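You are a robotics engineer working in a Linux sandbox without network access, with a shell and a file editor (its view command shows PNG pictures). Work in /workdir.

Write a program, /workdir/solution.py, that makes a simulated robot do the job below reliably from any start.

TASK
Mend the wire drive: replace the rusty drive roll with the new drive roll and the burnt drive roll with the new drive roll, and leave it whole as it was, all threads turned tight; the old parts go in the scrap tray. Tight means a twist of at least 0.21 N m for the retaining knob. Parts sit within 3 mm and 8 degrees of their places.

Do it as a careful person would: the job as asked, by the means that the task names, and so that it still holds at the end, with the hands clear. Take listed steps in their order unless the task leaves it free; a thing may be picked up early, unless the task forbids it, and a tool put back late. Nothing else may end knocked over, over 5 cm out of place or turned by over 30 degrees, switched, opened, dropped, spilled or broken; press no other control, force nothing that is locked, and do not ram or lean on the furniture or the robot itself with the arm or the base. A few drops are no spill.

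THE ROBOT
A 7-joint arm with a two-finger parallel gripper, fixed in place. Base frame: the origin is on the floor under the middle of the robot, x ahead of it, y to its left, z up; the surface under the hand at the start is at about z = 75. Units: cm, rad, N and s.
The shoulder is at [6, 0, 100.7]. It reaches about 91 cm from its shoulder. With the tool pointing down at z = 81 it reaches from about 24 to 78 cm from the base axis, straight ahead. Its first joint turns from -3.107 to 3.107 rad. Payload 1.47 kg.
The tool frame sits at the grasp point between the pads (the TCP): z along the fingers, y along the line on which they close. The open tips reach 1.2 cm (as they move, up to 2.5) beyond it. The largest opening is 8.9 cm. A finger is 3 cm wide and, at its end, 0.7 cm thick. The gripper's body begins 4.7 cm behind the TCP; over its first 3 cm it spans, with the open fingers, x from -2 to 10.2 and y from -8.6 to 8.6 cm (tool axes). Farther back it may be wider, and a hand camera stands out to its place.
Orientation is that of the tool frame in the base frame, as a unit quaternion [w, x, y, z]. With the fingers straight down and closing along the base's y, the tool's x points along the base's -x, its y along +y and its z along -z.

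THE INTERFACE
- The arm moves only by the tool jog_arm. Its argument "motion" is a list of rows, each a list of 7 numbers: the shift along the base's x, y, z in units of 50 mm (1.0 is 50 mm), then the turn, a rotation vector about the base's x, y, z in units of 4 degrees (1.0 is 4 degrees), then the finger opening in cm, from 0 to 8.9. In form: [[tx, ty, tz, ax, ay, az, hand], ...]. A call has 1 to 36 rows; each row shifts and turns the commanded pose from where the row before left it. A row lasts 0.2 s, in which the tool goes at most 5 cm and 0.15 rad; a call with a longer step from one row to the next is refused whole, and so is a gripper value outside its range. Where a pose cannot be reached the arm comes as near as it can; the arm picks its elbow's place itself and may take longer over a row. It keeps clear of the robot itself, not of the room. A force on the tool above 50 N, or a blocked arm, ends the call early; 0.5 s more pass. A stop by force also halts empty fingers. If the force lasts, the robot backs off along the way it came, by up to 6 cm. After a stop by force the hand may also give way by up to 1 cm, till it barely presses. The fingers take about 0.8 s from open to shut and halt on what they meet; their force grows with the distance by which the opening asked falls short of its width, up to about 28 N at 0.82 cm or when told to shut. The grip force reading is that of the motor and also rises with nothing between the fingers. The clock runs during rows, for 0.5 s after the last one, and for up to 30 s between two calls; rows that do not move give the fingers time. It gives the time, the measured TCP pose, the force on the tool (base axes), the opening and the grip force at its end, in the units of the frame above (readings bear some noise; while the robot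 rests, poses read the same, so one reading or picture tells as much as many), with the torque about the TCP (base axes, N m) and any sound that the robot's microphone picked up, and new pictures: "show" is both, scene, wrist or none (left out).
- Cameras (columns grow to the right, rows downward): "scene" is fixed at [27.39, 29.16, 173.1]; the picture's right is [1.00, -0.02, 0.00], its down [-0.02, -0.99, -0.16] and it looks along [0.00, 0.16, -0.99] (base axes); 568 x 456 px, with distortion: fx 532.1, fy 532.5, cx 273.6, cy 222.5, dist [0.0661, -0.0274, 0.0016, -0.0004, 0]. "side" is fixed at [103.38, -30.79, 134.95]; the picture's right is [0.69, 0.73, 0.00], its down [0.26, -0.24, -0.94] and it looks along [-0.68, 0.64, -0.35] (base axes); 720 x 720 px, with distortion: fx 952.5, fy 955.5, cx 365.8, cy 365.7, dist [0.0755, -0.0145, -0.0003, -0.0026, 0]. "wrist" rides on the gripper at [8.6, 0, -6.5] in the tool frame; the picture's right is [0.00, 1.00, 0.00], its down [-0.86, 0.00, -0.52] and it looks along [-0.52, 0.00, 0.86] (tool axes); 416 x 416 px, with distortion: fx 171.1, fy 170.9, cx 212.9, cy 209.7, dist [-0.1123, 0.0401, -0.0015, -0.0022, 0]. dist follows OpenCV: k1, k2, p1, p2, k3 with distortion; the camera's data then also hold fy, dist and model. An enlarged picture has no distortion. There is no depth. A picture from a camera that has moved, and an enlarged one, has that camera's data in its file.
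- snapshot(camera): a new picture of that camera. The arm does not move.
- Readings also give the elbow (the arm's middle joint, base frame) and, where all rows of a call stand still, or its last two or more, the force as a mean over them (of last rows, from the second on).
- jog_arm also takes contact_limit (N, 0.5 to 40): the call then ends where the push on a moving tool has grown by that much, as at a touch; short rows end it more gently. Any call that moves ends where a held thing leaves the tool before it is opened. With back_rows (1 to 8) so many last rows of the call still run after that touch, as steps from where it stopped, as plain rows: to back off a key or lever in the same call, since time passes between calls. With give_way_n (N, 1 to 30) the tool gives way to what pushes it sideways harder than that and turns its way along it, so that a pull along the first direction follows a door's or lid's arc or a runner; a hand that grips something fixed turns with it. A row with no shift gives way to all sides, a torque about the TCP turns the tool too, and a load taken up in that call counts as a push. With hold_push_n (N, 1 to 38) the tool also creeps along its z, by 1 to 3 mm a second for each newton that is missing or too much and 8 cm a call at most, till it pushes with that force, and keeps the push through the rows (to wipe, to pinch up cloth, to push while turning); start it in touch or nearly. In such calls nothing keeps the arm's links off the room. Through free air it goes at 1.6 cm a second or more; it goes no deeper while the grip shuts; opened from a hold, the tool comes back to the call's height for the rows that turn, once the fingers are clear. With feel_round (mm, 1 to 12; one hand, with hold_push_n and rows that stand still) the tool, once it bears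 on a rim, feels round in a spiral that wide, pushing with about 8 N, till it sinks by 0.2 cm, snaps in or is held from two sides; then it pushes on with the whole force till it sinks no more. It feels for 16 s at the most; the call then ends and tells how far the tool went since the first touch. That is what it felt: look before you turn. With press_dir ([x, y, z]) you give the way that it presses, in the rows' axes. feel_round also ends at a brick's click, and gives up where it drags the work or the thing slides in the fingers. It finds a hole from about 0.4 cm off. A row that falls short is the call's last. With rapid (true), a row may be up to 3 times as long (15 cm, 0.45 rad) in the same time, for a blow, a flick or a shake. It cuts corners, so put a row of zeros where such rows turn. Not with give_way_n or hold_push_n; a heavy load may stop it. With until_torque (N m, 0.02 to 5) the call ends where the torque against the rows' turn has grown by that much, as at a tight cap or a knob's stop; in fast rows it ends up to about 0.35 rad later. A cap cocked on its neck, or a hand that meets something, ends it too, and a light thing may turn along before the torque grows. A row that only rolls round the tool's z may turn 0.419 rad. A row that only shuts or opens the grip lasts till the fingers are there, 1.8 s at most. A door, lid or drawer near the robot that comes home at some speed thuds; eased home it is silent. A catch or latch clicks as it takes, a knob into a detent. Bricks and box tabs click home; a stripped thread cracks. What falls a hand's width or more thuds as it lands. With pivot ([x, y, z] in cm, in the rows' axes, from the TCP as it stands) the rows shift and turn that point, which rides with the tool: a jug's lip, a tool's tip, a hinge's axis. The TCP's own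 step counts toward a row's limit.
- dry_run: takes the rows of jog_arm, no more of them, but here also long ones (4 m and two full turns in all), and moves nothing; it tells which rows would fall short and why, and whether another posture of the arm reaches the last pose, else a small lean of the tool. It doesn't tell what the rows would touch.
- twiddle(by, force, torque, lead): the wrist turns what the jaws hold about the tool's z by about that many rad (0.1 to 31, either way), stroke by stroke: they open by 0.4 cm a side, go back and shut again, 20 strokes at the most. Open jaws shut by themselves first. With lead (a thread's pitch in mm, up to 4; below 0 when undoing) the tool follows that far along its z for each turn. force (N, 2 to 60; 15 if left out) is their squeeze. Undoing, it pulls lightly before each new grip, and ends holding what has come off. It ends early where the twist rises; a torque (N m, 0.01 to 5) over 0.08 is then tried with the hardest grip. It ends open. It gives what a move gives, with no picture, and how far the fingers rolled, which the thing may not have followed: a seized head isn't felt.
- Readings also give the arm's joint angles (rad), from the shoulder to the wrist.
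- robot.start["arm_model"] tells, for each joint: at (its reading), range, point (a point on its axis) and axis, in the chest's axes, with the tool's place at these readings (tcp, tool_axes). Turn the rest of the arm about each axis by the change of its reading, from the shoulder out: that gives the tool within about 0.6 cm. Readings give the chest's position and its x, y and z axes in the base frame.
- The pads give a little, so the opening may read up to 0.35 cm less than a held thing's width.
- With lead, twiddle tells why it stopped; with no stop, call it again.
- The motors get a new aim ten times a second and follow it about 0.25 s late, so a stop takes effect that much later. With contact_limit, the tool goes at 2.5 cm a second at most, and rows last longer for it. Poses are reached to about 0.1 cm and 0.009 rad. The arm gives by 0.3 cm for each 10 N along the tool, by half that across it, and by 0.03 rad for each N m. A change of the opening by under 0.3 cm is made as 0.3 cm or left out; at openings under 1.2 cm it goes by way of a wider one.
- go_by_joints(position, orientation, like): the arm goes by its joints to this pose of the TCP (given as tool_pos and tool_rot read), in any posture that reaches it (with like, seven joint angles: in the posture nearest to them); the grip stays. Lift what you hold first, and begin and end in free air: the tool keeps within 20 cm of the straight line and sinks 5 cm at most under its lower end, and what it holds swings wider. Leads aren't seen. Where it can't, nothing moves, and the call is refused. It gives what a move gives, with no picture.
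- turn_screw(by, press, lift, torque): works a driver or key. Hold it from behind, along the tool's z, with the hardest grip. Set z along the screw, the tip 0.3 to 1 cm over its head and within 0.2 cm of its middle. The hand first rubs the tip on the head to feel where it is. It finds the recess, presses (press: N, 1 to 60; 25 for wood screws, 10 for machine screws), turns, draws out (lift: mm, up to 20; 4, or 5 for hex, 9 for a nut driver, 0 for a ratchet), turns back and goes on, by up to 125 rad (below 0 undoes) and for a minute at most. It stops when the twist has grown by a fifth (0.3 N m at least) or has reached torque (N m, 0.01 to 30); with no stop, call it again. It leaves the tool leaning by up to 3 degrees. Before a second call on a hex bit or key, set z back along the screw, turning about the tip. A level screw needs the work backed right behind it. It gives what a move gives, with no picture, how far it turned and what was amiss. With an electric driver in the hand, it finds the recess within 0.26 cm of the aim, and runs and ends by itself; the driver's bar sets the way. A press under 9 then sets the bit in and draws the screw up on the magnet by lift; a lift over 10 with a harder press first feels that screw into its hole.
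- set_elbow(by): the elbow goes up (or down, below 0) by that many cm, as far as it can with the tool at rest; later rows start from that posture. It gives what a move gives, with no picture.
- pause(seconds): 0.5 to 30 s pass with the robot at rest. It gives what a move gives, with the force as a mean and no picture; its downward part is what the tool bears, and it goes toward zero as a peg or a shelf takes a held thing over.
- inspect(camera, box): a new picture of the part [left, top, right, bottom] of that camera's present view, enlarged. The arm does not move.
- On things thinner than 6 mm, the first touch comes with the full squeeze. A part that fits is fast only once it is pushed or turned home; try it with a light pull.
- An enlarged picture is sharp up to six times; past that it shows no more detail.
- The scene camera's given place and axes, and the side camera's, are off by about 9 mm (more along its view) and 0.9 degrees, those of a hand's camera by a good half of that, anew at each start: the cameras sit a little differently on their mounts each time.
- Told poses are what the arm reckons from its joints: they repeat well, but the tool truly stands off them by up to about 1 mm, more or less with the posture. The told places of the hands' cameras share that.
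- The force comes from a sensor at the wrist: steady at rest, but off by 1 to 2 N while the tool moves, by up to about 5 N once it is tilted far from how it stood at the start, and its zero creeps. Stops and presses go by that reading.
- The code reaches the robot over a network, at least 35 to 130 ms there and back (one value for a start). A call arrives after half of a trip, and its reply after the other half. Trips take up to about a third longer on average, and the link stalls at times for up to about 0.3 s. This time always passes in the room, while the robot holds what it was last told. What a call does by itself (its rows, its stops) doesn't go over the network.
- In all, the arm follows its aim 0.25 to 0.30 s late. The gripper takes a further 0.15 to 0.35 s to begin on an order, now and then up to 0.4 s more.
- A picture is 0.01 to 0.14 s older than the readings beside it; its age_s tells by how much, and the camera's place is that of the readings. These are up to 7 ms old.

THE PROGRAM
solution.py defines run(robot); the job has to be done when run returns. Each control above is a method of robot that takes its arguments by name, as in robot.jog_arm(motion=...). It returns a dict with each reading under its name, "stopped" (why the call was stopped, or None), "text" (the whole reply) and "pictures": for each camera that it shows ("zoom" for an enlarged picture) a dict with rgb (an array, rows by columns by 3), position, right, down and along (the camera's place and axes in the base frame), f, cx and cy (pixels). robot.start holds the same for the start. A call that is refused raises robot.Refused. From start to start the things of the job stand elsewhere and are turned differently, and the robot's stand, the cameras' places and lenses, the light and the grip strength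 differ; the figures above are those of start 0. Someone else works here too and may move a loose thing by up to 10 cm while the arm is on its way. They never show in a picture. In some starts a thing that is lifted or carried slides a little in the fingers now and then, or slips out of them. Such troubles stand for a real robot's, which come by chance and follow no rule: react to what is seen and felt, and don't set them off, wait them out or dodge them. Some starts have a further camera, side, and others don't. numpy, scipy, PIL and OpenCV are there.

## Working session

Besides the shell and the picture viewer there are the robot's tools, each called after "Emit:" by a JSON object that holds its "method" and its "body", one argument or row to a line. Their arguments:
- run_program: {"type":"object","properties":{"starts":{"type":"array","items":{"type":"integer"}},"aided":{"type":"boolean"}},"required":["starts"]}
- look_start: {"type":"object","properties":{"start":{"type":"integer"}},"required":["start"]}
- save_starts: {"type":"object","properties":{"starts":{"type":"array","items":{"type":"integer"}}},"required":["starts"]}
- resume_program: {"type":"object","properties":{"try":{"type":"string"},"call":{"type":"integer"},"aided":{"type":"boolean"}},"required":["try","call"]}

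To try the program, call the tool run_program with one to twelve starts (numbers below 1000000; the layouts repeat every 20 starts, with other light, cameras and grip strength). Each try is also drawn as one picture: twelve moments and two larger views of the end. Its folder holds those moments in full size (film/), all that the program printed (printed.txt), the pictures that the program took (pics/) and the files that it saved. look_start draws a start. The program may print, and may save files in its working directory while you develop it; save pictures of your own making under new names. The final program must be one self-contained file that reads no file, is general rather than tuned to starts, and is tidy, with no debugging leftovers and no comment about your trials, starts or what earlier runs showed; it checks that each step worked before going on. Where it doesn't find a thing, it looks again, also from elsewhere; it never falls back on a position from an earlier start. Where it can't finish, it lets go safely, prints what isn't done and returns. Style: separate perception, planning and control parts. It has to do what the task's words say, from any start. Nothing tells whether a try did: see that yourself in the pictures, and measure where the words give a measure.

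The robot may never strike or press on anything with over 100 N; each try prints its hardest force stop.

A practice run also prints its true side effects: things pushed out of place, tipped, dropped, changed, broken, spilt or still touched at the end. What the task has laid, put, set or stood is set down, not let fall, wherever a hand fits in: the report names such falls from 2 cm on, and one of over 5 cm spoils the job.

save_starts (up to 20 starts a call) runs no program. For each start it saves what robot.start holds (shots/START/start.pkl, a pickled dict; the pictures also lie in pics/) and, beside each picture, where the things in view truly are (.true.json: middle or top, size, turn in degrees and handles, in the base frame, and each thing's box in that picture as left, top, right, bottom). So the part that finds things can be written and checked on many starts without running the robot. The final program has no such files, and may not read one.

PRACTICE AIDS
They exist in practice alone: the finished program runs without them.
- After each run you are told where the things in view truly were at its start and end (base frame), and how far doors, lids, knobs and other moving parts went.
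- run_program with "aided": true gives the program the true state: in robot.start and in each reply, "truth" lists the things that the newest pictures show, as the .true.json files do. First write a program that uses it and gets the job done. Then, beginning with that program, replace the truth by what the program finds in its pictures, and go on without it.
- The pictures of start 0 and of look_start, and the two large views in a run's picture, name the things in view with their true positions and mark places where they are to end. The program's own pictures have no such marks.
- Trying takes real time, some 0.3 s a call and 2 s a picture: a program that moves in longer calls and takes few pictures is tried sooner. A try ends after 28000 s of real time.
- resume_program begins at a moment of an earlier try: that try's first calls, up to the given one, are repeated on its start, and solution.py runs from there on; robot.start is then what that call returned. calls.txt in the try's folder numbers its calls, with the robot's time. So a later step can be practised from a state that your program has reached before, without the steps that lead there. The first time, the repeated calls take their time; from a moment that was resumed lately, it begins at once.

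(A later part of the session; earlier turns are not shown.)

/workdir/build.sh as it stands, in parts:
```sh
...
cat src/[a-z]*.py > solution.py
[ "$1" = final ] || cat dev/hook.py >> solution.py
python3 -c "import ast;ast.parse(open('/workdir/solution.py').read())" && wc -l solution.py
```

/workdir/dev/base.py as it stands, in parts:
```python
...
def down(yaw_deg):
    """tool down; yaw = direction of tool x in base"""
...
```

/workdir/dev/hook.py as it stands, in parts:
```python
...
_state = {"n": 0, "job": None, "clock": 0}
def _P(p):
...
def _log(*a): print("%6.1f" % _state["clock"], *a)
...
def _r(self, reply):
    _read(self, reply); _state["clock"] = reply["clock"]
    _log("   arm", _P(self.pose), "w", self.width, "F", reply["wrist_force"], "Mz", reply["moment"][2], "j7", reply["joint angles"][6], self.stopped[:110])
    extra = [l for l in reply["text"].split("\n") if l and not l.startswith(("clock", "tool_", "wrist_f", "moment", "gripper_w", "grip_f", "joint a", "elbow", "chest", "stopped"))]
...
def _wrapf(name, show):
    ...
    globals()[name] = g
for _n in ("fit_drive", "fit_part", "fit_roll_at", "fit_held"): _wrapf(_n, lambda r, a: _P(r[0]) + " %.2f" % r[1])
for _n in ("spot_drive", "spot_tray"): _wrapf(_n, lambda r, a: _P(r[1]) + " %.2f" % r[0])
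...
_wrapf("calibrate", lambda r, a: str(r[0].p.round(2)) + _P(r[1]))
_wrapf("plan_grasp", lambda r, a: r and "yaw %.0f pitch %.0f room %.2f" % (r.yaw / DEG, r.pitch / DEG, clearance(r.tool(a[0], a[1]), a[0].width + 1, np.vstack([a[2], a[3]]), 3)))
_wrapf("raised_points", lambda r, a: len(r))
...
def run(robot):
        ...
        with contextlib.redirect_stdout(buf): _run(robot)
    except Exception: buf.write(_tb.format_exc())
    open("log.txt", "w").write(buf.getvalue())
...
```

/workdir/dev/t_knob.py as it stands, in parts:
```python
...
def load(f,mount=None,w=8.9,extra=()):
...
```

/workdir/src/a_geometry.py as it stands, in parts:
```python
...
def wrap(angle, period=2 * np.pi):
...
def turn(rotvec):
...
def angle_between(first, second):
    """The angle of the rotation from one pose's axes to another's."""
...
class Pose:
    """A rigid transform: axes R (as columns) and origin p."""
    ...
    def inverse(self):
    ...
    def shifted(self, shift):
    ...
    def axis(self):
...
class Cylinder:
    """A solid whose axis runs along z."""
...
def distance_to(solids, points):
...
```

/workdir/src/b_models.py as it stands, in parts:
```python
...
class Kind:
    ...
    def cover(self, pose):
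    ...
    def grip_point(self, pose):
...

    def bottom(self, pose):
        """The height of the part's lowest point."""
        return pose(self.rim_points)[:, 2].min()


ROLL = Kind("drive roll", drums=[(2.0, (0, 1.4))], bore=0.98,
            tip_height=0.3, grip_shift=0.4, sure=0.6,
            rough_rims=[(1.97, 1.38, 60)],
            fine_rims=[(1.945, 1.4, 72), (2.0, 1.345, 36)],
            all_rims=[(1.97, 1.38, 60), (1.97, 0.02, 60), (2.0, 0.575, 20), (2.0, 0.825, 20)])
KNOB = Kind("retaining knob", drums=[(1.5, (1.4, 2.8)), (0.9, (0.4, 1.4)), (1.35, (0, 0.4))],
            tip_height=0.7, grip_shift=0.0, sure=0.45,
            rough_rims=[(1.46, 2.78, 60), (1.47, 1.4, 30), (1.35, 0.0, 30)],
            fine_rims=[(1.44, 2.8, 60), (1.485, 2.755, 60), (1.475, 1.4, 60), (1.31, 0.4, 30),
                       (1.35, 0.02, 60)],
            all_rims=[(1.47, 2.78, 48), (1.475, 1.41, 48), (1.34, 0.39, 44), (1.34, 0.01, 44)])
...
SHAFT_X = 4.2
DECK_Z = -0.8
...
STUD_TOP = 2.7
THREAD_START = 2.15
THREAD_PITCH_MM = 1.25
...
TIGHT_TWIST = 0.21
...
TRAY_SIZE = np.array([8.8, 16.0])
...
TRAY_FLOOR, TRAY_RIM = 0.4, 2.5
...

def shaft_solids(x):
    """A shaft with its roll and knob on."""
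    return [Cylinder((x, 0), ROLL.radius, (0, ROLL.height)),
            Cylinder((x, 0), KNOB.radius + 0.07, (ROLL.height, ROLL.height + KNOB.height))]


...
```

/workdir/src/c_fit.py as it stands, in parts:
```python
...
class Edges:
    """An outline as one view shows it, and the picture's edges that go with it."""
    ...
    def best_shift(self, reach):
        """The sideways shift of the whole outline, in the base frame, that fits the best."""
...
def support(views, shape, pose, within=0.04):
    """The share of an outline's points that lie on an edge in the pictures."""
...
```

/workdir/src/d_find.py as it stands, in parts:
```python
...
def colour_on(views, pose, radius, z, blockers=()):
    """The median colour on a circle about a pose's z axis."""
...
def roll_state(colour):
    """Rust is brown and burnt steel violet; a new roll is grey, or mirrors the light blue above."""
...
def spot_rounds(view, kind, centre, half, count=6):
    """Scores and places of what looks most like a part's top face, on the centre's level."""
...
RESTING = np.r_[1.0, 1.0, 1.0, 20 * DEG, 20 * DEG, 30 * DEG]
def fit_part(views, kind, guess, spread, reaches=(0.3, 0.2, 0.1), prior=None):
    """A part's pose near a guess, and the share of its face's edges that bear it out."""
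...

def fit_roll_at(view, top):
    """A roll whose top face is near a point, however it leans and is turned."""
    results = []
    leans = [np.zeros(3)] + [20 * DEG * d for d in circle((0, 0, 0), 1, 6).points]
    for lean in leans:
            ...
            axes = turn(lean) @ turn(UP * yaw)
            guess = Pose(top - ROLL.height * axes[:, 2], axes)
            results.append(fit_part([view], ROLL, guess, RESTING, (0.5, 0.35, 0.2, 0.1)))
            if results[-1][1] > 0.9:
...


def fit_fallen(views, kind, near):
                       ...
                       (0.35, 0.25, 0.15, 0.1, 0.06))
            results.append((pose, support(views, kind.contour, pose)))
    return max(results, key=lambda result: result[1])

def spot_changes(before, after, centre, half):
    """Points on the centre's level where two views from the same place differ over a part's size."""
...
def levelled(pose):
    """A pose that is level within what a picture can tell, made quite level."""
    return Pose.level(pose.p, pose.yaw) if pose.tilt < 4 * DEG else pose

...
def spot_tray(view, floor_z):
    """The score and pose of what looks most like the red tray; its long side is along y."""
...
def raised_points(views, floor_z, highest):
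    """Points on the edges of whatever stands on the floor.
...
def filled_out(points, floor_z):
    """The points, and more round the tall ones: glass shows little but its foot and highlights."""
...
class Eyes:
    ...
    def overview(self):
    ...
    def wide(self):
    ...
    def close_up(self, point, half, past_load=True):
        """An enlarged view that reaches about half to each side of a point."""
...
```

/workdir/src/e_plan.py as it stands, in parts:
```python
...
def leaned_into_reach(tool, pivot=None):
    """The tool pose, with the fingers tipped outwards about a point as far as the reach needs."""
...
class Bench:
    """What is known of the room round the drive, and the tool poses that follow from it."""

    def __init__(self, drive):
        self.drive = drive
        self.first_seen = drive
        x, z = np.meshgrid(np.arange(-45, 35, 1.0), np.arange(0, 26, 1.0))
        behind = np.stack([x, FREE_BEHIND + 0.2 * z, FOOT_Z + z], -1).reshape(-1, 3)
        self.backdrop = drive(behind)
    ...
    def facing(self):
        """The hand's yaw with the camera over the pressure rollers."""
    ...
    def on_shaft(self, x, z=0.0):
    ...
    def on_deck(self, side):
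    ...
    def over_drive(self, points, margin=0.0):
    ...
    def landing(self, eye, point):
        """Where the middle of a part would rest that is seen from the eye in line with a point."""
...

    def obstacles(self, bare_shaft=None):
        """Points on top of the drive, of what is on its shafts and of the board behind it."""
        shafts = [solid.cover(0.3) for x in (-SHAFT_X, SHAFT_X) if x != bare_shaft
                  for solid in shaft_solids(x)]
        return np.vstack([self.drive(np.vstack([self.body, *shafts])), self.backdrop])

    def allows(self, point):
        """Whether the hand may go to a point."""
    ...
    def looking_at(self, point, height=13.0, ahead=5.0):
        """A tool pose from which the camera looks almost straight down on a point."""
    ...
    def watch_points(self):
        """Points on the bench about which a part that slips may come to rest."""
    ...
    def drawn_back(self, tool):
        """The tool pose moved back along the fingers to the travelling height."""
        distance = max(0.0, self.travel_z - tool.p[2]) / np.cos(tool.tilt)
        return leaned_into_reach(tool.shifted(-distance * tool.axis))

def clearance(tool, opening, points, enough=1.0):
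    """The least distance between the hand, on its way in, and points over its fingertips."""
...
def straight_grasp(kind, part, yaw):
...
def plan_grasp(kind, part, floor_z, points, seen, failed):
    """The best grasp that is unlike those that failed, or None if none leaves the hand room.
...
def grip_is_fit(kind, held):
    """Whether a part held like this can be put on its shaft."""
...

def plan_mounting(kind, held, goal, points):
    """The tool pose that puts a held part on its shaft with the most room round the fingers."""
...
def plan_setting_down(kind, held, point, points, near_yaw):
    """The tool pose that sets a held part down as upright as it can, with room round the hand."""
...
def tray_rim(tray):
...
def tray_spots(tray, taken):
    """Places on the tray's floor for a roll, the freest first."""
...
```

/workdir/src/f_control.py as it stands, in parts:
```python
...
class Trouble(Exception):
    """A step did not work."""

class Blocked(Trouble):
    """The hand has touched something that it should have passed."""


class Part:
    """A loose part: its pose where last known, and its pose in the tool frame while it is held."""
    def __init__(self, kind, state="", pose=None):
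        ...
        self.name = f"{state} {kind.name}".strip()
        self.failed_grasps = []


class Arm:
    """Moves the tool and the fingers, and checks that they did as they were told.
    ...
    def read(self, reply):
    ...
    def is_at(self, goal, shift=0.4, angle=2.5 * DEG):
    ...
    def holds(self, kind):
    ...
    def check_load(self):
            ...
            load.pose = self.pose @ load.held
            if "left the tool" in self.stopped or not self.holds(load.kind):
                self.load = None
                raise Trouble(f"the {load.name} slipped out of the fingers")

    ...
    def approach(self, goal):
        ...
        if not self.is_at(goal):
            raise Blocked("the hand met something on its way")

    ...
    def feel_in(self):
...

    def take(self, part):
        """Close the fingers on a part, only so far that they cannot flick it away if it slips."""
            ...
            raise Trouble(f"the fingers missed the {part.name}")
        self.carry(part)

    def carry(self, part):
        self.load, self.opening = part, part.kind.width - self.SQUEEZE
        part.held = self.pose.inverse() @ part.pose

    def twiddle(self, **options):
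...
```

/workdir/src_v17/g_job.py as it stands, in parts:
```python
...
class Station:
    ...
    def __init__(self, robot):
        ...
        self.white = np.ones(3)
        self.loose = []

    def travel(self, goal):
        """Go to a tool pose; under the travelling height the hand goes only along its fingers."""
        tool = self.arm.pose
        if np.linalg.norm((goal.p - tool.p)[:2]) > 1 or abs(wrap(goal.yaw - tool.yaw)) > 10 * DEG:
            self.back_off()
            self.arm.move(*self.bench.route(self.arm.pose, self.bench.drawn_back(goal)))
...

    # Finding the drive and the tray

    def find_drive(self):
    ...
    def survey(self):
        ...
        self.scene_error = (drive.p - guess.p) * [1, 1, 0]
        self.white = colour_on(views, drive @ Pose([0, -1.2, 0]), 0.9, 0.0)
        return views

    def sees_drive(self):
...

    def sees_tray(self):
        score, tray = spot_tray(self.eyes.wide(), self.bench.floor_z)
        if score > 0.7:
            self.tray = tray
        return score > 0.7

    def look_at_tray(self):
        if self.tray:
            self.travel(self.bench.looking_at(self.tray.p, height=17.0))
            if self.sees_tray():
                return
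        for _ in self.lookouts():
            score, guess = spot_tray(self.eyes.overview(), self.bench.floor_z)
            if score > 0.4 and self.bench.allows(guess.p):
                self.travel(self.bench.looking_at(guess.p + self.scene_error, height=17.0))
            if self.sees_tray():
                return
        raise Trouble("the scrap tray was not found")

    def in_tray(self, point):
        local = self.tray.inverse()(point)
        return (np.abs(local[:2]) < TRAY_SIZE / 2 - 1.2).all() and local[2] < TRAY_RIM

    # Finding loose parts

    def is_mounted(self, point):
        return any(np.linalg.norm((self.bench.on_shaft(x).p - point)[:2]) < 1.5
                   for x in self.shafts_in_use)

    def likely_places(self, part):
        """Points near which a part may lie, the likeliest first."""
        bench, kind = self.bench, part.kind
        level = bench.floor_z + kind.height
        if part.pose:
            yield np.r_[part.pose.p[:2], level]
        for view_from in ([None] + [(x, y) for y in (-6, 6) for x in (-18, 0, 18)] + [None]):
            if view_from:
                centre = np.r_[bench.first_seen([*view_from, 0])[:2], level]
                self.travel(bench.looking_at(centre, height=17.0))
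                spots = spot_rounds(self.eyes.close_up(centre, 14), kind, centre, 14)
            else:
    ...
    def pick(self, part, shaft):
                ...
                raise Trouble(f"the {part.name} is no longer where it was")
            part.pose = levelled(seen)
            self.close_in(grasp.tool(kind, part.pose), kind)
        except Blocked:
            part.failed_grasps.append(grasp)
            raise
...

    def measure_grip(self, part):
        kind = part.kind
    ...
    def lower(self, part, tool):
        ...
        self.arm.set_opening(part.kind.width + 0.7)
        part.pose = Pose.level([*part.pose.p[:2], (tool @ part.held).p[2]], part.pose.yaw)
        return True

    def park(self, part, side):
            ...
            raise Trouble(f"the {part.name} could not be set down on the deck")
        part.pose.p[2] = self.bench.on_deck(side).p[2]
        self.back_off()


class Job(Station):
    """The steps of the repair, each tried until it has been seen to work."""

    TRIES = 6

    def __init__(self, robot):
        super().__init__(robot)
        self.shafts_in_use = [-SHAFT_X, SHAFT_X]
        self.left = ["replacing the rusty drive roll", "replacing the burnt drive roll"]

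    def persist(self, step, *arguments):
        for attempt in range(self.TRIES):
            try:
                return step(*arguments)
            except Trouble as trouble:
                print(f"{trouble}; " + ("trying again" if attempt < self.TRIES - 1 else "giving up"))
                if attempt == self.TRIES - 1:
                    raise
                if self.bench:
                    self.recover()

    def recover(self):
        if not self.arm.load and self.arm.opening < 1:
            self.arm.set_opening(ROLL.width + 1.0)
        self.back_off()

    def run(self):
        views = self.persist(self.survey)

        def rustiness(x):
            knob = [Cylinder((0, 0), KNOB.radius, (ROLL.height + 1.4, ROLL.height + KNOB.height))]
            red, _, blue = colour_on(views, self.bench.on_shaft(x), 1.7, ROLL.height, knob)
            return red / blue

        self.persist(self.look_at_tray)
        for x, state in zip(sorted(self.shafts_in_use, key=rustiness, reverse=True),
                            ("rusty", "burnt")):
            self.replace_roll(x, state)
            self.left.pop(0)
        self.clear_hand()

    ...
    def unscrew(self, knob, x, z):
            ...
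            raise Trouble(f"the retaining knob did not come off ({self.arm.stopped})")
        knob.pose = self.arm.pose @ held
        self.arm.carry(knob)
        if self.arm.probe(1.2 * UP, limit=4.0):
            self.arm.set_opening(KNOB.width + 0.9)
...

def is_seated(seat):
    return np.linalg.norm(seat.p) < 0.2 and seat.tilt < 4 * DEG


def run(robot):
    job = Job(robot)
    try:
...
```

```bash
cd /workdir && cat > dev/ed.py <<'EOF'
def edit(p,*pairs):
    p='/workdir/'+(p if '/' in p else 'src/'+p); s=open(p).read()
    for a,b in pairs:
        assert s.count(a)==1,(p,s.count(a),a)
        s=s.replace(a,b)
    open(p,'w').write(s)
def between(p,a,b,new):
    p='/workdir/'+(p if '/' in p else 'src/'+p); s=open(p).read()
    i=s.index(a); j=s.index(b,i) if b else len(s)
    open(p,'w').write(s[:i]+new+s[j:])
EOF
python3 - <<'EOF'
exec(open('/workdir/dev/ed.py').read())
edit('b_models.py',('''    def bottom(self, pose):
''','''    def facing(self, pose, direction):
        """The same pose, told with the axis towards a direction if the part's ends are alike."""
        if self.bore and pose.axis @ direction < 0:
            return pose @ Pose(self.height * UP, turn([np.pi, 0, 0]))
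        return pose

    def bottom(self, pose):
'''),
('''def shaft_solids(x):
    """A shaft with its roll and knob on."""
    return [Cylinder((x, 0), ROLL.radius, (0, ROLL.height)),
            Cylinder((x, 0), KNOB.radius + 0.07, (ROLL.height, ROLL.height + KNOB.height))]
''','''def shaft_solids(x, count=2):
    """A shaft with so many parts on it: first its roll, then its knob."""
    parts = [Cylinder((x, 0), ROLL.radius, (0, ROLL.height)),
             Cylinder((x, 0), KNOB.radius + 0.07, (ROLL.height, ROLL.height + KNOB.height))]
    return [Cylinder((x, 0), 1.1, (0, ROLL.height)),
            Cylinder((x, 0), 0.4, (ROLL.height, STUD_TOP))] + parts[:count]
'''))
edit('d_find.py',("if pose.tilt < 4 * DEG else pose","if pose.axis[2] > np.cos(4 * DEG) else pose"),
("            results.append((pose, support(views, kind.contour, pose)))","            results.append((kind.facing(pose, UP), support(views, kind.contour, pose)))"))
edit('e_plan.py',('''        self.first_seen = drive
''','''        self.first_seen = drive
        self.mounted = {-SHAFT_X: 2, SHAFT_X: 2}
'''),
('''    """What is known of the room round the drive, and the tool poses that follow from it."""
''','''    """What is known of the room round the drive, and the tool poses that follow from it.

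    Mounted counts the parts on each shaft.
    """
'''),
('''    def obstacles(self, bare_shaft=None):
''','''    def is_mounted(self, kind, point):
        """Whether a part of this kind at a point is one that is known to be on a shaft."""
        return any(np.linalg.norm((self.on_shaft(x).p - point)[:2]) < 1.5
                   for x, count in self.mounted.items() if count > (kind is KNOB))

    def obstacles(self):
'''),
('''        shafts = [solid.cover(0.3) for x in (-SHAFT_X, SHAFT_X) if x != bare_shaft
                  for solid in shaft_solids(x)]
''','''        shafts = [solid.cover(0.3) for x, count in self.mounted.items()
                  for solid in shaft_solids(x, count)]
'''),
('''        distance = max(0.0, self.travel_z - tool.p[2]) / np.cos(tool.tilt)
''','''        distance = max(0.0, self.travel_z - tool.p[2]) / max(0.4, np.cos(tool.tilt))
'''),
('''def plan_mounting(''','''def is_seated(seat):
    """Whether a roll with this pose in its shaft's frame is right down on it."""
    return np.linalg.norm(seat.p) < 0.2 and seat.tilt < 4 * DEG


def plan_mounting('''))
edit('f_control.py',('''            if "left the tool" in self.stopped or not self.holds(load.kind):
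                self.load = None
''','''            if not self.holds(load.kind):
                self.load, load.fallen = None, True
'''),('''        self.failed_grasps = []
''','''        self.fallen, self.failed_grasps = False, []
'''),('''        part.held = self.pose.inverse() @ part.pose
''','''        part.held = part.kind.facing(self.pose.inverse() @ part.pose, -UP)
        part.fallen, part.failed_grasps = False, []
'''))

edit('g_job.py',('''        self.loose = []
''','''        self.loose, self.first_views = [], []
'''),
('''        self.white = colour_on(views, drive @ Pose([0, -1.2, 0]), 0.9, 0.0)
''','''        self.white = colour_on(views, drive @ Pose([0, -1.2, 0]), 0.9, 0.0)
        self.first_views = [self.watch(point) for point in self.bench.watch_points()]
'''),
('''    # Finding the drive and the tray
''','''    def watch(self, point):
        self.travel(self.bench.looking_at(point, height=15.0))
        return self.eyes.wide()

    def views_round(self, point, height, half):
        """Enlarged views of a point: one from above it, then two pairs from opposite sides."""
        centre, views = self.bench.looking_at(point, height, ahead=6.0), []
        for shift in [(0, 0, 0), (0, 4, 0), (0, -4, 0), (-3.5, 0, 0), (3.5, 0, 0)]:
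            self.travel(leaned_into_reach(centre @ Pose(shift)))
            views.append(self.eyes.close_up(point, half))
        return views

    # Finding the drive and the tray
'''))
between('g_job.py','    def sees_tray(self):','    def measure_grip(','''    def sees_tray(self):
        """Bring the tray's pose, and that of what is in it, up to date from where the hand is."""
        score, tray = spot_tray(self.eyes.wide(), self.bench.floor_z)
        if score < 0.7:
            return False
        if self.tray:
            tray = Pose.level(tray.p, self.tray.yaw + wrap(tray.yaw - self.tray.yaw, np.pi))
            for part in filter(self.in_tray, self.loose):
                part.pose = tray @ self.tray.inverse() @ part.pose
        self.tray = tray
        return True

    def look_at_tray(self):
        if self.tray:
            self.travel(self.bench.looking_at(self.tray.p, height=14.0))
            if self.sees_tray():
                return
        for _ in self.lookouts():
            score, guess = spot_tray(self.eyes.overview(), self.bench.floor_z)
            if score > 0.4 and self.bench.allows(guess.p):
                self.travel(self.bench.looking_at(guess.p + self.scene_error, height=17.0))
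            if self.sees_tray():
                return
        raise Trouble("the scrap tray was not found")

    def in_tray(self, part):
        if part.pose is None:
            return False
        x, y, z = self.tray.inverse()(part.kind.middle(part.pose))
        return (np.abs([x, y]) < TRAY_SIZE / 2 - 1.2).all() and z < TRAY_RIM

    # Finding loose parts

    def likely_places(self, kind):
        """Points on the bench near which such a part seems to stand, the likeliest first."""
        bench = self.bench
        level = bench.floor_z + kind.height
        for view_from in [None] + [(x, y) for y in (-6, 6) for x in (-18, 0, 18)] + [None]:
            if view_from:
                centre = np.r_[bench.first_seen([*view_from, 0])[:2], level]
                self.travel(bench.looking_at(centre, height=17.0))
                spots = spot_rounds(self.eyes.close_up(centre, 14), kind, centre, 14)
            else:
                centre = np.r_[bench.drive.p[:2], level]
                spots = [(score, point + self.scene_error)
                         for score, point in spot_rounds(self.eyes.overview(), kind, centre, 38, 9)]
            for score, point in spots:
                if score > 0.5 and bench.allows(point) and not bench.over_drive(point):
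                    yield point

    def standing_near(self, kind, point):
        """The poses and views of parts that stand on the bench or on the deck near a point."""
        levels = np.array([self.bench.floor_z, self.bench.drive.p[2] + DECK_Z]) + kind.height
        place = np.r_[point[:2], levels[0]]
        self.travel(self.bench.looking_at(place))
        view = self.eyes.close_up(place, 9)
        spots = [spot for z in levels for spot in spot_rounds(view, kind, np.r_[place[:2], z], 8, 2)]
        for score, top in sorted(spots, key=lambda spot: -spot[0]):
            if score > 0.4:
                view = self.eyes.close_up(top, 3.5)
                pose, share = fit_standing(view, kind, top)
                if share > kind.sure:
                    yield pose, [view]

    def fallen_near(self, kind, point):
        """The poses and views of parts, however they lie, where the bench no longer looks as it did."""
        def distance(place):
            return np.linalg.norm((place - point)[:2])

        watched = zip(self.bench.watch_points(), self.first_views)
        for centre, before in sorted(watched, key=lambda pair: distance(pair[0])):
            now = self.watch(centre)
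            places = [self.bench.landing(now.camera.p, spot)
                      for spot in spot_changes(before, now, centre, 14)]
            for place in sorted(filter(self.bench.allows, places), key=distance)[:5]:
                views = self.views_round(place, height=10.0, half=4.5)
                pose, share = fit_fallen(views, kind, place)
                if share > kind.sure:
                    yield pose, views

    def sightings(self, part):
        kind, last = part.kind, part.pose
        if part.fallen:
            yield from self.fallen_near(kind, last.p)
        if last:
            yield from self.standing_near(kind, last.p)
            yield from self.fallen_near(kind, last.p)
        for place in self.likely_places(kind):
            yield from self.standing_near(kind, place)
        if not last:
            yield from self.fallen_near(kind, self.bench.drive.p)

    def is_wanted(self, part, pose, views):
        """A roll's state is told by its face's colour; one on its edge is the one that is missing."""
        if self.bench.is_mounted(part.kind, pose.p):
            return False
        if part.kind is KNOB:
            return True
        if pose.tilt < 50 * DEG:
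            return roll_state(colour_on(views, pose, 1.55, ROLL.height) / self.white) == part.state
        return all(np.linalg.norm(other.pose.p - pose.p) > 2 for other in self.others(part))

    def others(self, part):
        return [other for other in self.loose if other is not part and other.pose]

    def find(self, part):
        for pose, views in self.sightings(part):
            if self.is_wanted(part, pose, views):
                part.pose = levelled(pose)
                return
        raise Trouble(f"the {part.name} was not found")

    # Picking up and setting down

    def surroundings(self, part):
        """Points on whatever stands round a part, other than the drive."""
        middle, floor_z = part.kind.middle(part.pose), self.bench.floor_z
        if self.bench.over_drive(middle):
            return np.empty((0, 3))
        views = self.views_round(middle + 5 * UP, height=13.0, half=14.0)
        points = raised_points(views, floor_z, self.bench.travel_z - 2)
        own = distance_to(part.kind.solids, part.pose.inverse()(points)) < 0.5
        return filled_out(points[~own & ~self.bench.over_drive(points, 0.6)], floor_z)

    def known_obstacles(self, part):
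        points = [other.kind.cover(other.pose) for other in self.others(part)]
        return np.vstack([self.bench.obstacles(), tray_rim(self.tray), *points])

    def pick(self, part):
        """Take a part that lies loose, and lift it."""
        kind = part.kind
        tool = plan_grasp(kind, part.pose, self.bench.floor_z, self.known_obstacles(part),
                          self.surroundings(part), part.failed_grasps)
        if not tool:
            part.failed_grasps = []
            raise Trouble(f"the hand has no room at the {part.name}")
        part.failed_grasps.append(tool)
        self.arm.set_opening(kind.width + 1.0)
        self.travel(tool.shifted(-4 * tool.axis))
        view = self.eyes.close_up(kind.middle(part.pose), 3.4)
        seen, share = fit_part([view], kind, part.pose, RESTING * [0.4, 0.4, 0.1, 1, 1, 1])
        moved = kind.grip_point(seen) - kind.grip_point(part.pose)
        if share < 0.8 * kind.sure or np.linalg.norm(moved) > 0.8:
            raise Trouble(f"the {part.name} is no longer where it was")
        part.pose = levelled(seen)
        self.close_in(tool.shifted(moved), kind)
        self.arm.take(part)
        self.back_off()

    def fetch(self, part):
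        self.find(part)
        self.pick(part)

    def close_in(self, tool, kind):
        """Bring the open fingers down beside a part."""
        self.arm.approach(tool.shifted(-(kind.height - kind.tip_height + 0.6) * tool.axis))
        self.arm.probe(tool.p - self.arm.aim.p, shift_step=0.15)
        if not self.arm.is_at(tool, 0.35):
            raise Trouble(f"the fingers met something beside the {kind.name}")

''')
edit('f_control.py',('''class Blocked(Trouble):
    """The hand has touched something that it should have passed."""


''',''),('raise Blocked(','raise Trouble('))
edit('d_find.py',('''def fit_roll_at(view, top):
    """A roll whose top face is near a point, however it leans and is turned."""
    results = []
''','''def fit_standing(view, kind, top):
    """A part whose top face is near a point; a roll may lean and be turned any way."""
    if not kind.bore:
        guess = Pose(top - kind.height * UP)
        guess = guess.shifted(Edges(view, kind.rough, guess).best_shift(1.0))
        return fit_part([view], kind, guess, RESTING)
    results = []
'''),("Pose(top - ROLL.height * axes[:, 2], axes)","Pose(top - kind.height * axes[:, 2], axes)"),("fit_part([view], ROLL, guess, RESTING, (0.5","fit_part([view], kind, guess, RESTING, (0.5"))
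edit('g_job.py',('''        part.pose = Pose.level([*part.pose.p[:2], (tool @ part.held).p[2]], part.pose.yaw)
''','''        part.pose = Pose.level([*part.pose.p[:2], part.kind.bottom(tool @ part.held)], part.pose.yaw)
'''),('''        part.pose.p[2] = self.bench.on_deck(side).p[2]
''',''))
between('g_job.py','class Job(Station):',None,'''class Job(Station):
    """The steps of the repair, each tried until it has been seen to work."""

    TRIES = 8

    def __init__(self, robot):
        super().__init__(robot)
        self.left = ["replacing the rusty drive roll", "replacing the burnt drive roll",
                     "the last look at the scrap tray"]

    def persist(self, step, *arguments):
        for _ in range(self.TRIES - 1):
            try:
                return step(*arguments)
            except Trouble as trouble:
                print(f"{trouble}; trying again")
                self.recover()
        return step(*arguments)

    def recover(self):
        if not self.arm.load and self.arm.grip_force > 3:
            self.arm.set_opening(self.arm.width + 0.8)
        if self.bench:
            self.back_off()

    def run(self):
        views = self.persist(self.survey)

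        def rustiness(x):
            knob = [Cylinder((0, 0), KNOB.radius, (ROLL.height + 1.4, ROLL.height + KNOB.height))]
            red, _, blue = colour_on(views, self.bench.on_shaft(x), 1.7, ROLL.height, knob)
            return red / blue

        shafts = sorted(self.bench.mounted, key=rustiness, reverse=True)
        old_rolls = Part(ROLL, "rusty"), Part(ROLL, "burnt")
        self.persist(self.look_at_tray)
        for old, x in zip(old_rolls, shafts):
            self.replace_roll(old, x)
            self.left.pop(0)
        for old, x in zip(old_rolls, shafts):
            self.persist(self.scrap_roll, old, x)
        self.left.pop(0)
        self.clear_hand()

    def replace_roll(self, old, x):
        knob = Part(KNOB)
        self.loose += [knob, old]
        self.persist(self.take_off_knob, knob, x)
        self.persist(self.scrap_roll, old, x)
        self.persist(self.mount_roll, Part(ROLL, "new"), x)
        self.persist(self.mount_knob, knob, x)
        self.loose.remove(knob)

    # Work at a shaft

    def go_to_shaft(self, kind, x, z):
        """Bring the open fingers down beside a part that sits on a shaft."""
        def plan():
            return straight_grasp(kind, self.bench.on_shaft(x, z), self.bench.facing)

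        self.look_at_drive()
        self.arm.set_opening(kind.width + 0.9)
        self.travel(plan().shifted(3.5 * UP))
        if not self.sees_drive():
            raise Trouble("the wire drive was lost from sight")
        self.close_in(plan(), kind)

    def knob_height(self, x):
        """How high the knob stands on a shaft, or None if it is not there."""
        self.look_at_drive()
        view = self.eyes.close_up(self.bench.on_shaft(x, 3.2).p, 3.5)
        spread = np.r_[0.03, 0.03, 0.5, 1 * DEG, 1 * DEG, 1 * DEG]
        pose, share = max((fit_part([view], KNOB, self.bench.on_shaft(x, z), spread, (0.15, 0.1))
                           for z in np.arange(ROLL.height, STUD_TOP + 0.2, 0.3)),
                          key=lambda result: result[1])
        return pose.p[2] - self.bench.drive.p[2] if share > KNOB.sure else None

    def roll_is_seated(self, x):
        self.look_at_drive()
        shaft = self.bench.on_shaft(x)
        view = self.eyes.close_up(shaft(UP), 3.5)
        pose, share = max((fit_part([view], ROLL, shaft.shifted(z * UP), RESTING, (0.2, 0.1))
                           for z in (0.0, 0.6, 1.2)), key=lambda result: result[1])
        return (share > ROLL.sure and np.linalg.norm(pose.p - shaft.p) < 0.2
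                and pose.tilt < 4 * DEG)

    def line_up(self, part, x, z, gap):
        """Hold a part straight over its place on a shaft, with a gap under it."""
        def plan():
            return plan_mounting(part.kind, part.held, self.bench.on_shaft(x, z),
                                 self.known_obstacles(part))

        def demand(good_grip):
            if not good_grip:
                self.park(part, x if part.kind is ROLL else -x)
                raise Trouble(f"the {part.name} needs a new grip")

        demand(grip_is_fit(part.kind, part.held))
        self.travel(plan().shifted((gap + 1.5) * UP))
        if not self.sees_drive():
            self.look_at_drive()
        for step in (self.travel, self.arm.approach):
            demand(self.measure_grip(part) and grip_is_fit(part.kind, part.held))
            step(plan().shifted(gap * UP))
            self.sees_drive()

    def slide_down(self, part, z):
        """Lower a held part on its shaft, feeling for the way if it catches. Tells if it is down."""
        def gap():
            return part.pose.p[2] - self.bench.drive.p[2] - z

        for limit in (3.0, 5.0):
            if gap() > 0.25:
                self.arm.probe(-(gap() + 0.45) * UP, shift_step=0.08, limit=limit)
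        if gap() > 0.25:
            self.arm.feel_in()
        return -0.4 < gap() < 0.28

    def unscrew(self, knob, x, z):
        self.go_to_shaft(KNOB, x, z)
        held = self.arm.pose.inverse() @ self.bench.on_shaft(x, z)
        for _ in range(5):
            if self.arm.twiddle(by=-20, lead=-THREAD_PITCH_MM):
                break
        if "come off" not in self.arm.stopped:
            raise Trouble(f"the retaining knob did not come off ({self.arm.stopped})")
        knob.pose = self.arm.pose @ held
        self.arm.carry(knob)
        self.bench.mounted[x] = 1
        if self.arm.probe(1.2 * UP, limit=4.0):
            self.arm.set_opening(KNOB.width + 0.9)
            raise Trouble("the retaining knob still hangs on its thread")

    def lift_off(self, old, x):
        self.go_to_shaft(ROLL, x, 0.0)
        self.arm.take(old, self.bench.on_shaft(x))
        self.bench.mounted[x] = 0
        if self.arm.probe((STUD_TOP + 0.5) * UP, shift_step=0.15, limit=12.0):
            self.arm.set_opening(ROLL.width + 0.7)
            raise Trouble(f"the {old.name} sticks on its shaft")

    # The four steps; each takes up from where its last try left off

    def take_off_knob(self, knob, x):
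        if not self.arm.load:
            z = self.knob_height(x)
            if z is not None or self.bench.mounted[x] == 2:
                self.unscrew(knob, x, z or ROLL.height)
            else:
                self.fetch(knob)
        self.back_off()
        self.park(knob, -x)

    def is_scrapped(self, old):
        self.look_at_tray()
        self.find(old)
        return self.in_tray(old)

    def scrap_roll(self, old, x):
        if old.pose is None:
            self.lift_off(old, x)
        elif not self.arm.load:
            if self.is_scrapped(old):
                return
            self.pick(old)
        self.look_at_tray()
        self.measure_grip(old)
        for spot in tray_spots(self.tray, [other.pose.p for other in self.others(old)]):
            if self.lower(old, plan_setting_down(ROLL, old.held, spot, self.known_obstacles(old),
                                                 self.bench.facing)):
                break
        if self.arm.load or not self.is_scrapped(old):
            raise Trouble(f"the {old.name} is not in the tray")

    def mount_roll(self, new, x):
        if self.arm.load or new.pose is None or not self.roll_is_seated(x):
            if not self.arm.load:
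                self.fetch(new)
            self.line_up(new, x, 0.0, STUD_TOP + 0.5)
            if not self.slide_down(new, 0.0):
                raise Trouble("the new drive roll did not go down on its shaft")
            self.arm.set_opening(ROLL.width + 0.5)
            if not self.roll_is_seated(x):
                raise Trouble("the new drive roll does not sit on its shaft")
        self.bench.mounted[x] = 1

    def mount_knob(self, knob, x):
        z = None if self.arm.load else self.knob_height(x)
        if z is not None:
            self.go_to_shaft(KNOB, x, z)
        else:
            if not self.arm.load:
                self.fetch(knob)
            self.line_up(knob, x, THREAD_START, STUD_TOP - THREAD_START + 0.5)
            if not self.slide_down(knob, THREAD_START):
                raise Trouble("the retaining knob did not find its stud")
        for _ in range(5):
            if self.arm.twiddle(by=20, lead=THREAD_PITCH_MM, torque=1.4 * TIGHT_TWIST):
                break
        if "torque" not in self.arm.stopped or not self.arm.bears_twist(1.15 * TIGHT_TWIST):
            raise Trouble(f"the retaining knob did not come tight ({self.arm.stopped})")
        z = self.knob_height(x)
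        if z is None or abs(z - ROLL.height) > 0.2:
            raise Trouble("the retaining knob does not sit on its roll")
        self.bench.mounted[x] = 2

    # Leaving the bench

    def clear_hand(self):
        self.travel(self.bench.looking_at(self.bench.drive.p, height=17.0, ahead=8.0))

    def let_go(self):
        """Put down whatever is in the hand, and draw the hand away."""
        self.recover()
        part = self.arm.load
        if part:
            taken = [self.bench.drive.inverse()(other.pose.p)[0] for other in self.others(part)
                     if self.bench.over_drive(other.pose.p)]
            self.park(part, -taken[0] if taken else SHAFT_X)
        if self.bench:
            self.clear_hand()


def run(robot):
    job = Job(robot)
    try:
        job.run()
    except (Trouble, robot.Refused) as trouble:
        print(f"Stopped: {trouble}. Not done: {', '.join(job.left) or 'drawing the hand away'}.")
        try:
            job.persist(job.let_go)
        except (Trouble, robot.Refused) as trouble:
            print(f"The hand could not be cleared: {trouble}.")
''')
between('e_plan.py','def is_seated(','def plan_mounting','')
edit('f_control.py',("    def take(self, part):","    def take(self, part, pose):"),('''        self.carry(part)

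    def carry(self, part):
''','''        self.carry(part, pose)

    def carry(self, part, pose):
'''),("        part.held = part.kind.facing(self.pose.inverse() @ part.pose, -UP)","        part.pose, part.held = pose, part.kind.facing(self.pose.inverse() @ pose, -UP)"))
edit('g_job.py',('''        part.pose = levelled(seen)
        self.close_in(tool.shifted(moved), kind)
        self.arm.take(part)
''','''        self.close_in(tool.shifted(moved), kind)
        self.arm.take(part, levelled(seen))
'''),('''        knob.pose = self.arm.pose @ held
        self.arm.carry(knob)
''','''        self.arm.carry(knob, self.arm.pose @ held)
'''),
('''        """Go to a tool pose; under the travelling height the hand goes only along its fingers."""
        tool = self.arm.pose
        if np.linalg.norm((goal.p - tool.p)[:2]) > 1 or abs(wrap(goal.yaw - tool.yaw)) > 10 * DEG:
''','''        """Go to a tool pose; under the travelling height the hand goes only along its fingers."""
        tool = self.arm.pose
        if np.linalg.norm((goal.p - tool.p)[:2]) > 1 or angle_between(tool, goal) > 10 * DEG:
'''))
edit('dev/hook.py',('"fit_roll_at", "fit_held"','"fit_standing", "fit_held", "fit_fallen"'),
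('''r and "yaw %.0f pitch %.0f room %.2f" % (r.yaw / DEG, r.pitch / DEG, clearance(r.tool(a[0], a[1]), a[0].width + 1, np.vstack([a[2], a[3]]), 3)))''',
 '''r and _P(r) + " held " + _P(r.inverse() @ a[1]) + " room %.2f" % clearance(r, a[0].width + 1, np.vstack([a[3], a[4]]), 3))
_wrapf("plan_setting_down", lambda r, a: _P(r) + " part " + _P(r @ a[1]) + " room %.2f" % clearance(r, a[0].width + 1, a[3], 3))
_wrapf("spot_changes", lambda r, a: "(v%d) " % a[0].n + " ".join("(%.1f,%.1f)" % tuple(p[:2]) for p in r))
_ff = fit_fallen
def fit_fallen(views, kind, near):
    _log("   fallen?", kind.name, "v%d" % views[0].n, near.round(2).tolist()); return _ff(views, kind, near)'''),
('"w", self.width,','"w", self.width, "g", self.grip_force,'))
EOF
cat > dev/x_drop.py <<'EOF'

# ---- practice only: let a carried part fall once, to exercise the recovery
_drop = {"done": False, "way": 0.0, "loads": 0}
_jog, _carry, _run2 = Arm.jog, Arm.carry, run
def _c(self, part, pose):
    _drop["loads"] += 1; _drop["way"] = 0.0; _carry(self, part, pose)
def _j(self, poses, **o):
    if self.load and not _drop["done"] and _drop["loads"] == _drop["which"]:
        last = self.aim
        for i, p in enumerate(poses):
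            _drop["way"] += np.linalg.norm(p.p - last.p); last = p
            if _drop["way"] > _drop["after"]:
                _drop["done"] = True
                _jog(self, poses[:i + 1], **o)
                _log("DROP", self.load.name, _P(self.load.pose)); print("dropping", self.load.name, _P(_state["job"].bench.drive.inverse() @ self.load.pose))
                self.opening = self.load.kind.width + 0.6
                return _jog(self, poses[i:i + 2] + [poses[min(i + 1, len(poses) - 1)]] * 4)
    return _jog(self, poses, **o)
Arm.jog, Arm.carry = _j, _c
_rr = Job.replace_roll
def _once(self, old, x):
    _rr(self, old, x); self.clear_hand(); raise SystemExit
def run(robot):
    rng = np.random.default_rng(int(abs(robot.start["pictures"]["scene"]["position"][0] * 1000)) + SEED)
    _drop["which"] = int(rng.choice(WHICH)); _drop["after"] = {1: rng.uniform(2, 17), 2: rng.uniform(4, 28), 3: rng.uniform(12, 32), 4: rng.uniform(5, 20)}[_drop["which"]]
    _run2(robot)
_persist = Job.persist
def _p(self, step, *a):
    r = _persist(self, step, *a)
    if _drop["done"] and step.__name__ in STOP_AFTER:
        self.clear_hand(); raise _Enough("recovered")
    return r
class _Enough(Exception): pass
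Job.persist = _p
EOF
sed -i 's/    except Exception: buf.write(_tb.format_exc())/    except Exception as e: buf.write("RECOVERED\\n" if str(e) == "recovered" else _tb.format_exc())/' dev/hook.py
./build.sh && cat dev/x_drop.py >> solution.py && echo 'SEED, WHICH, STOP_AFTER = 0, [1], ("take_off_knob",)' >> solution.py; python3 -m pyflakes solution.py 2>&1 | head
```

```text
1951 solution.py
python3.13: No module named pyflakes
```

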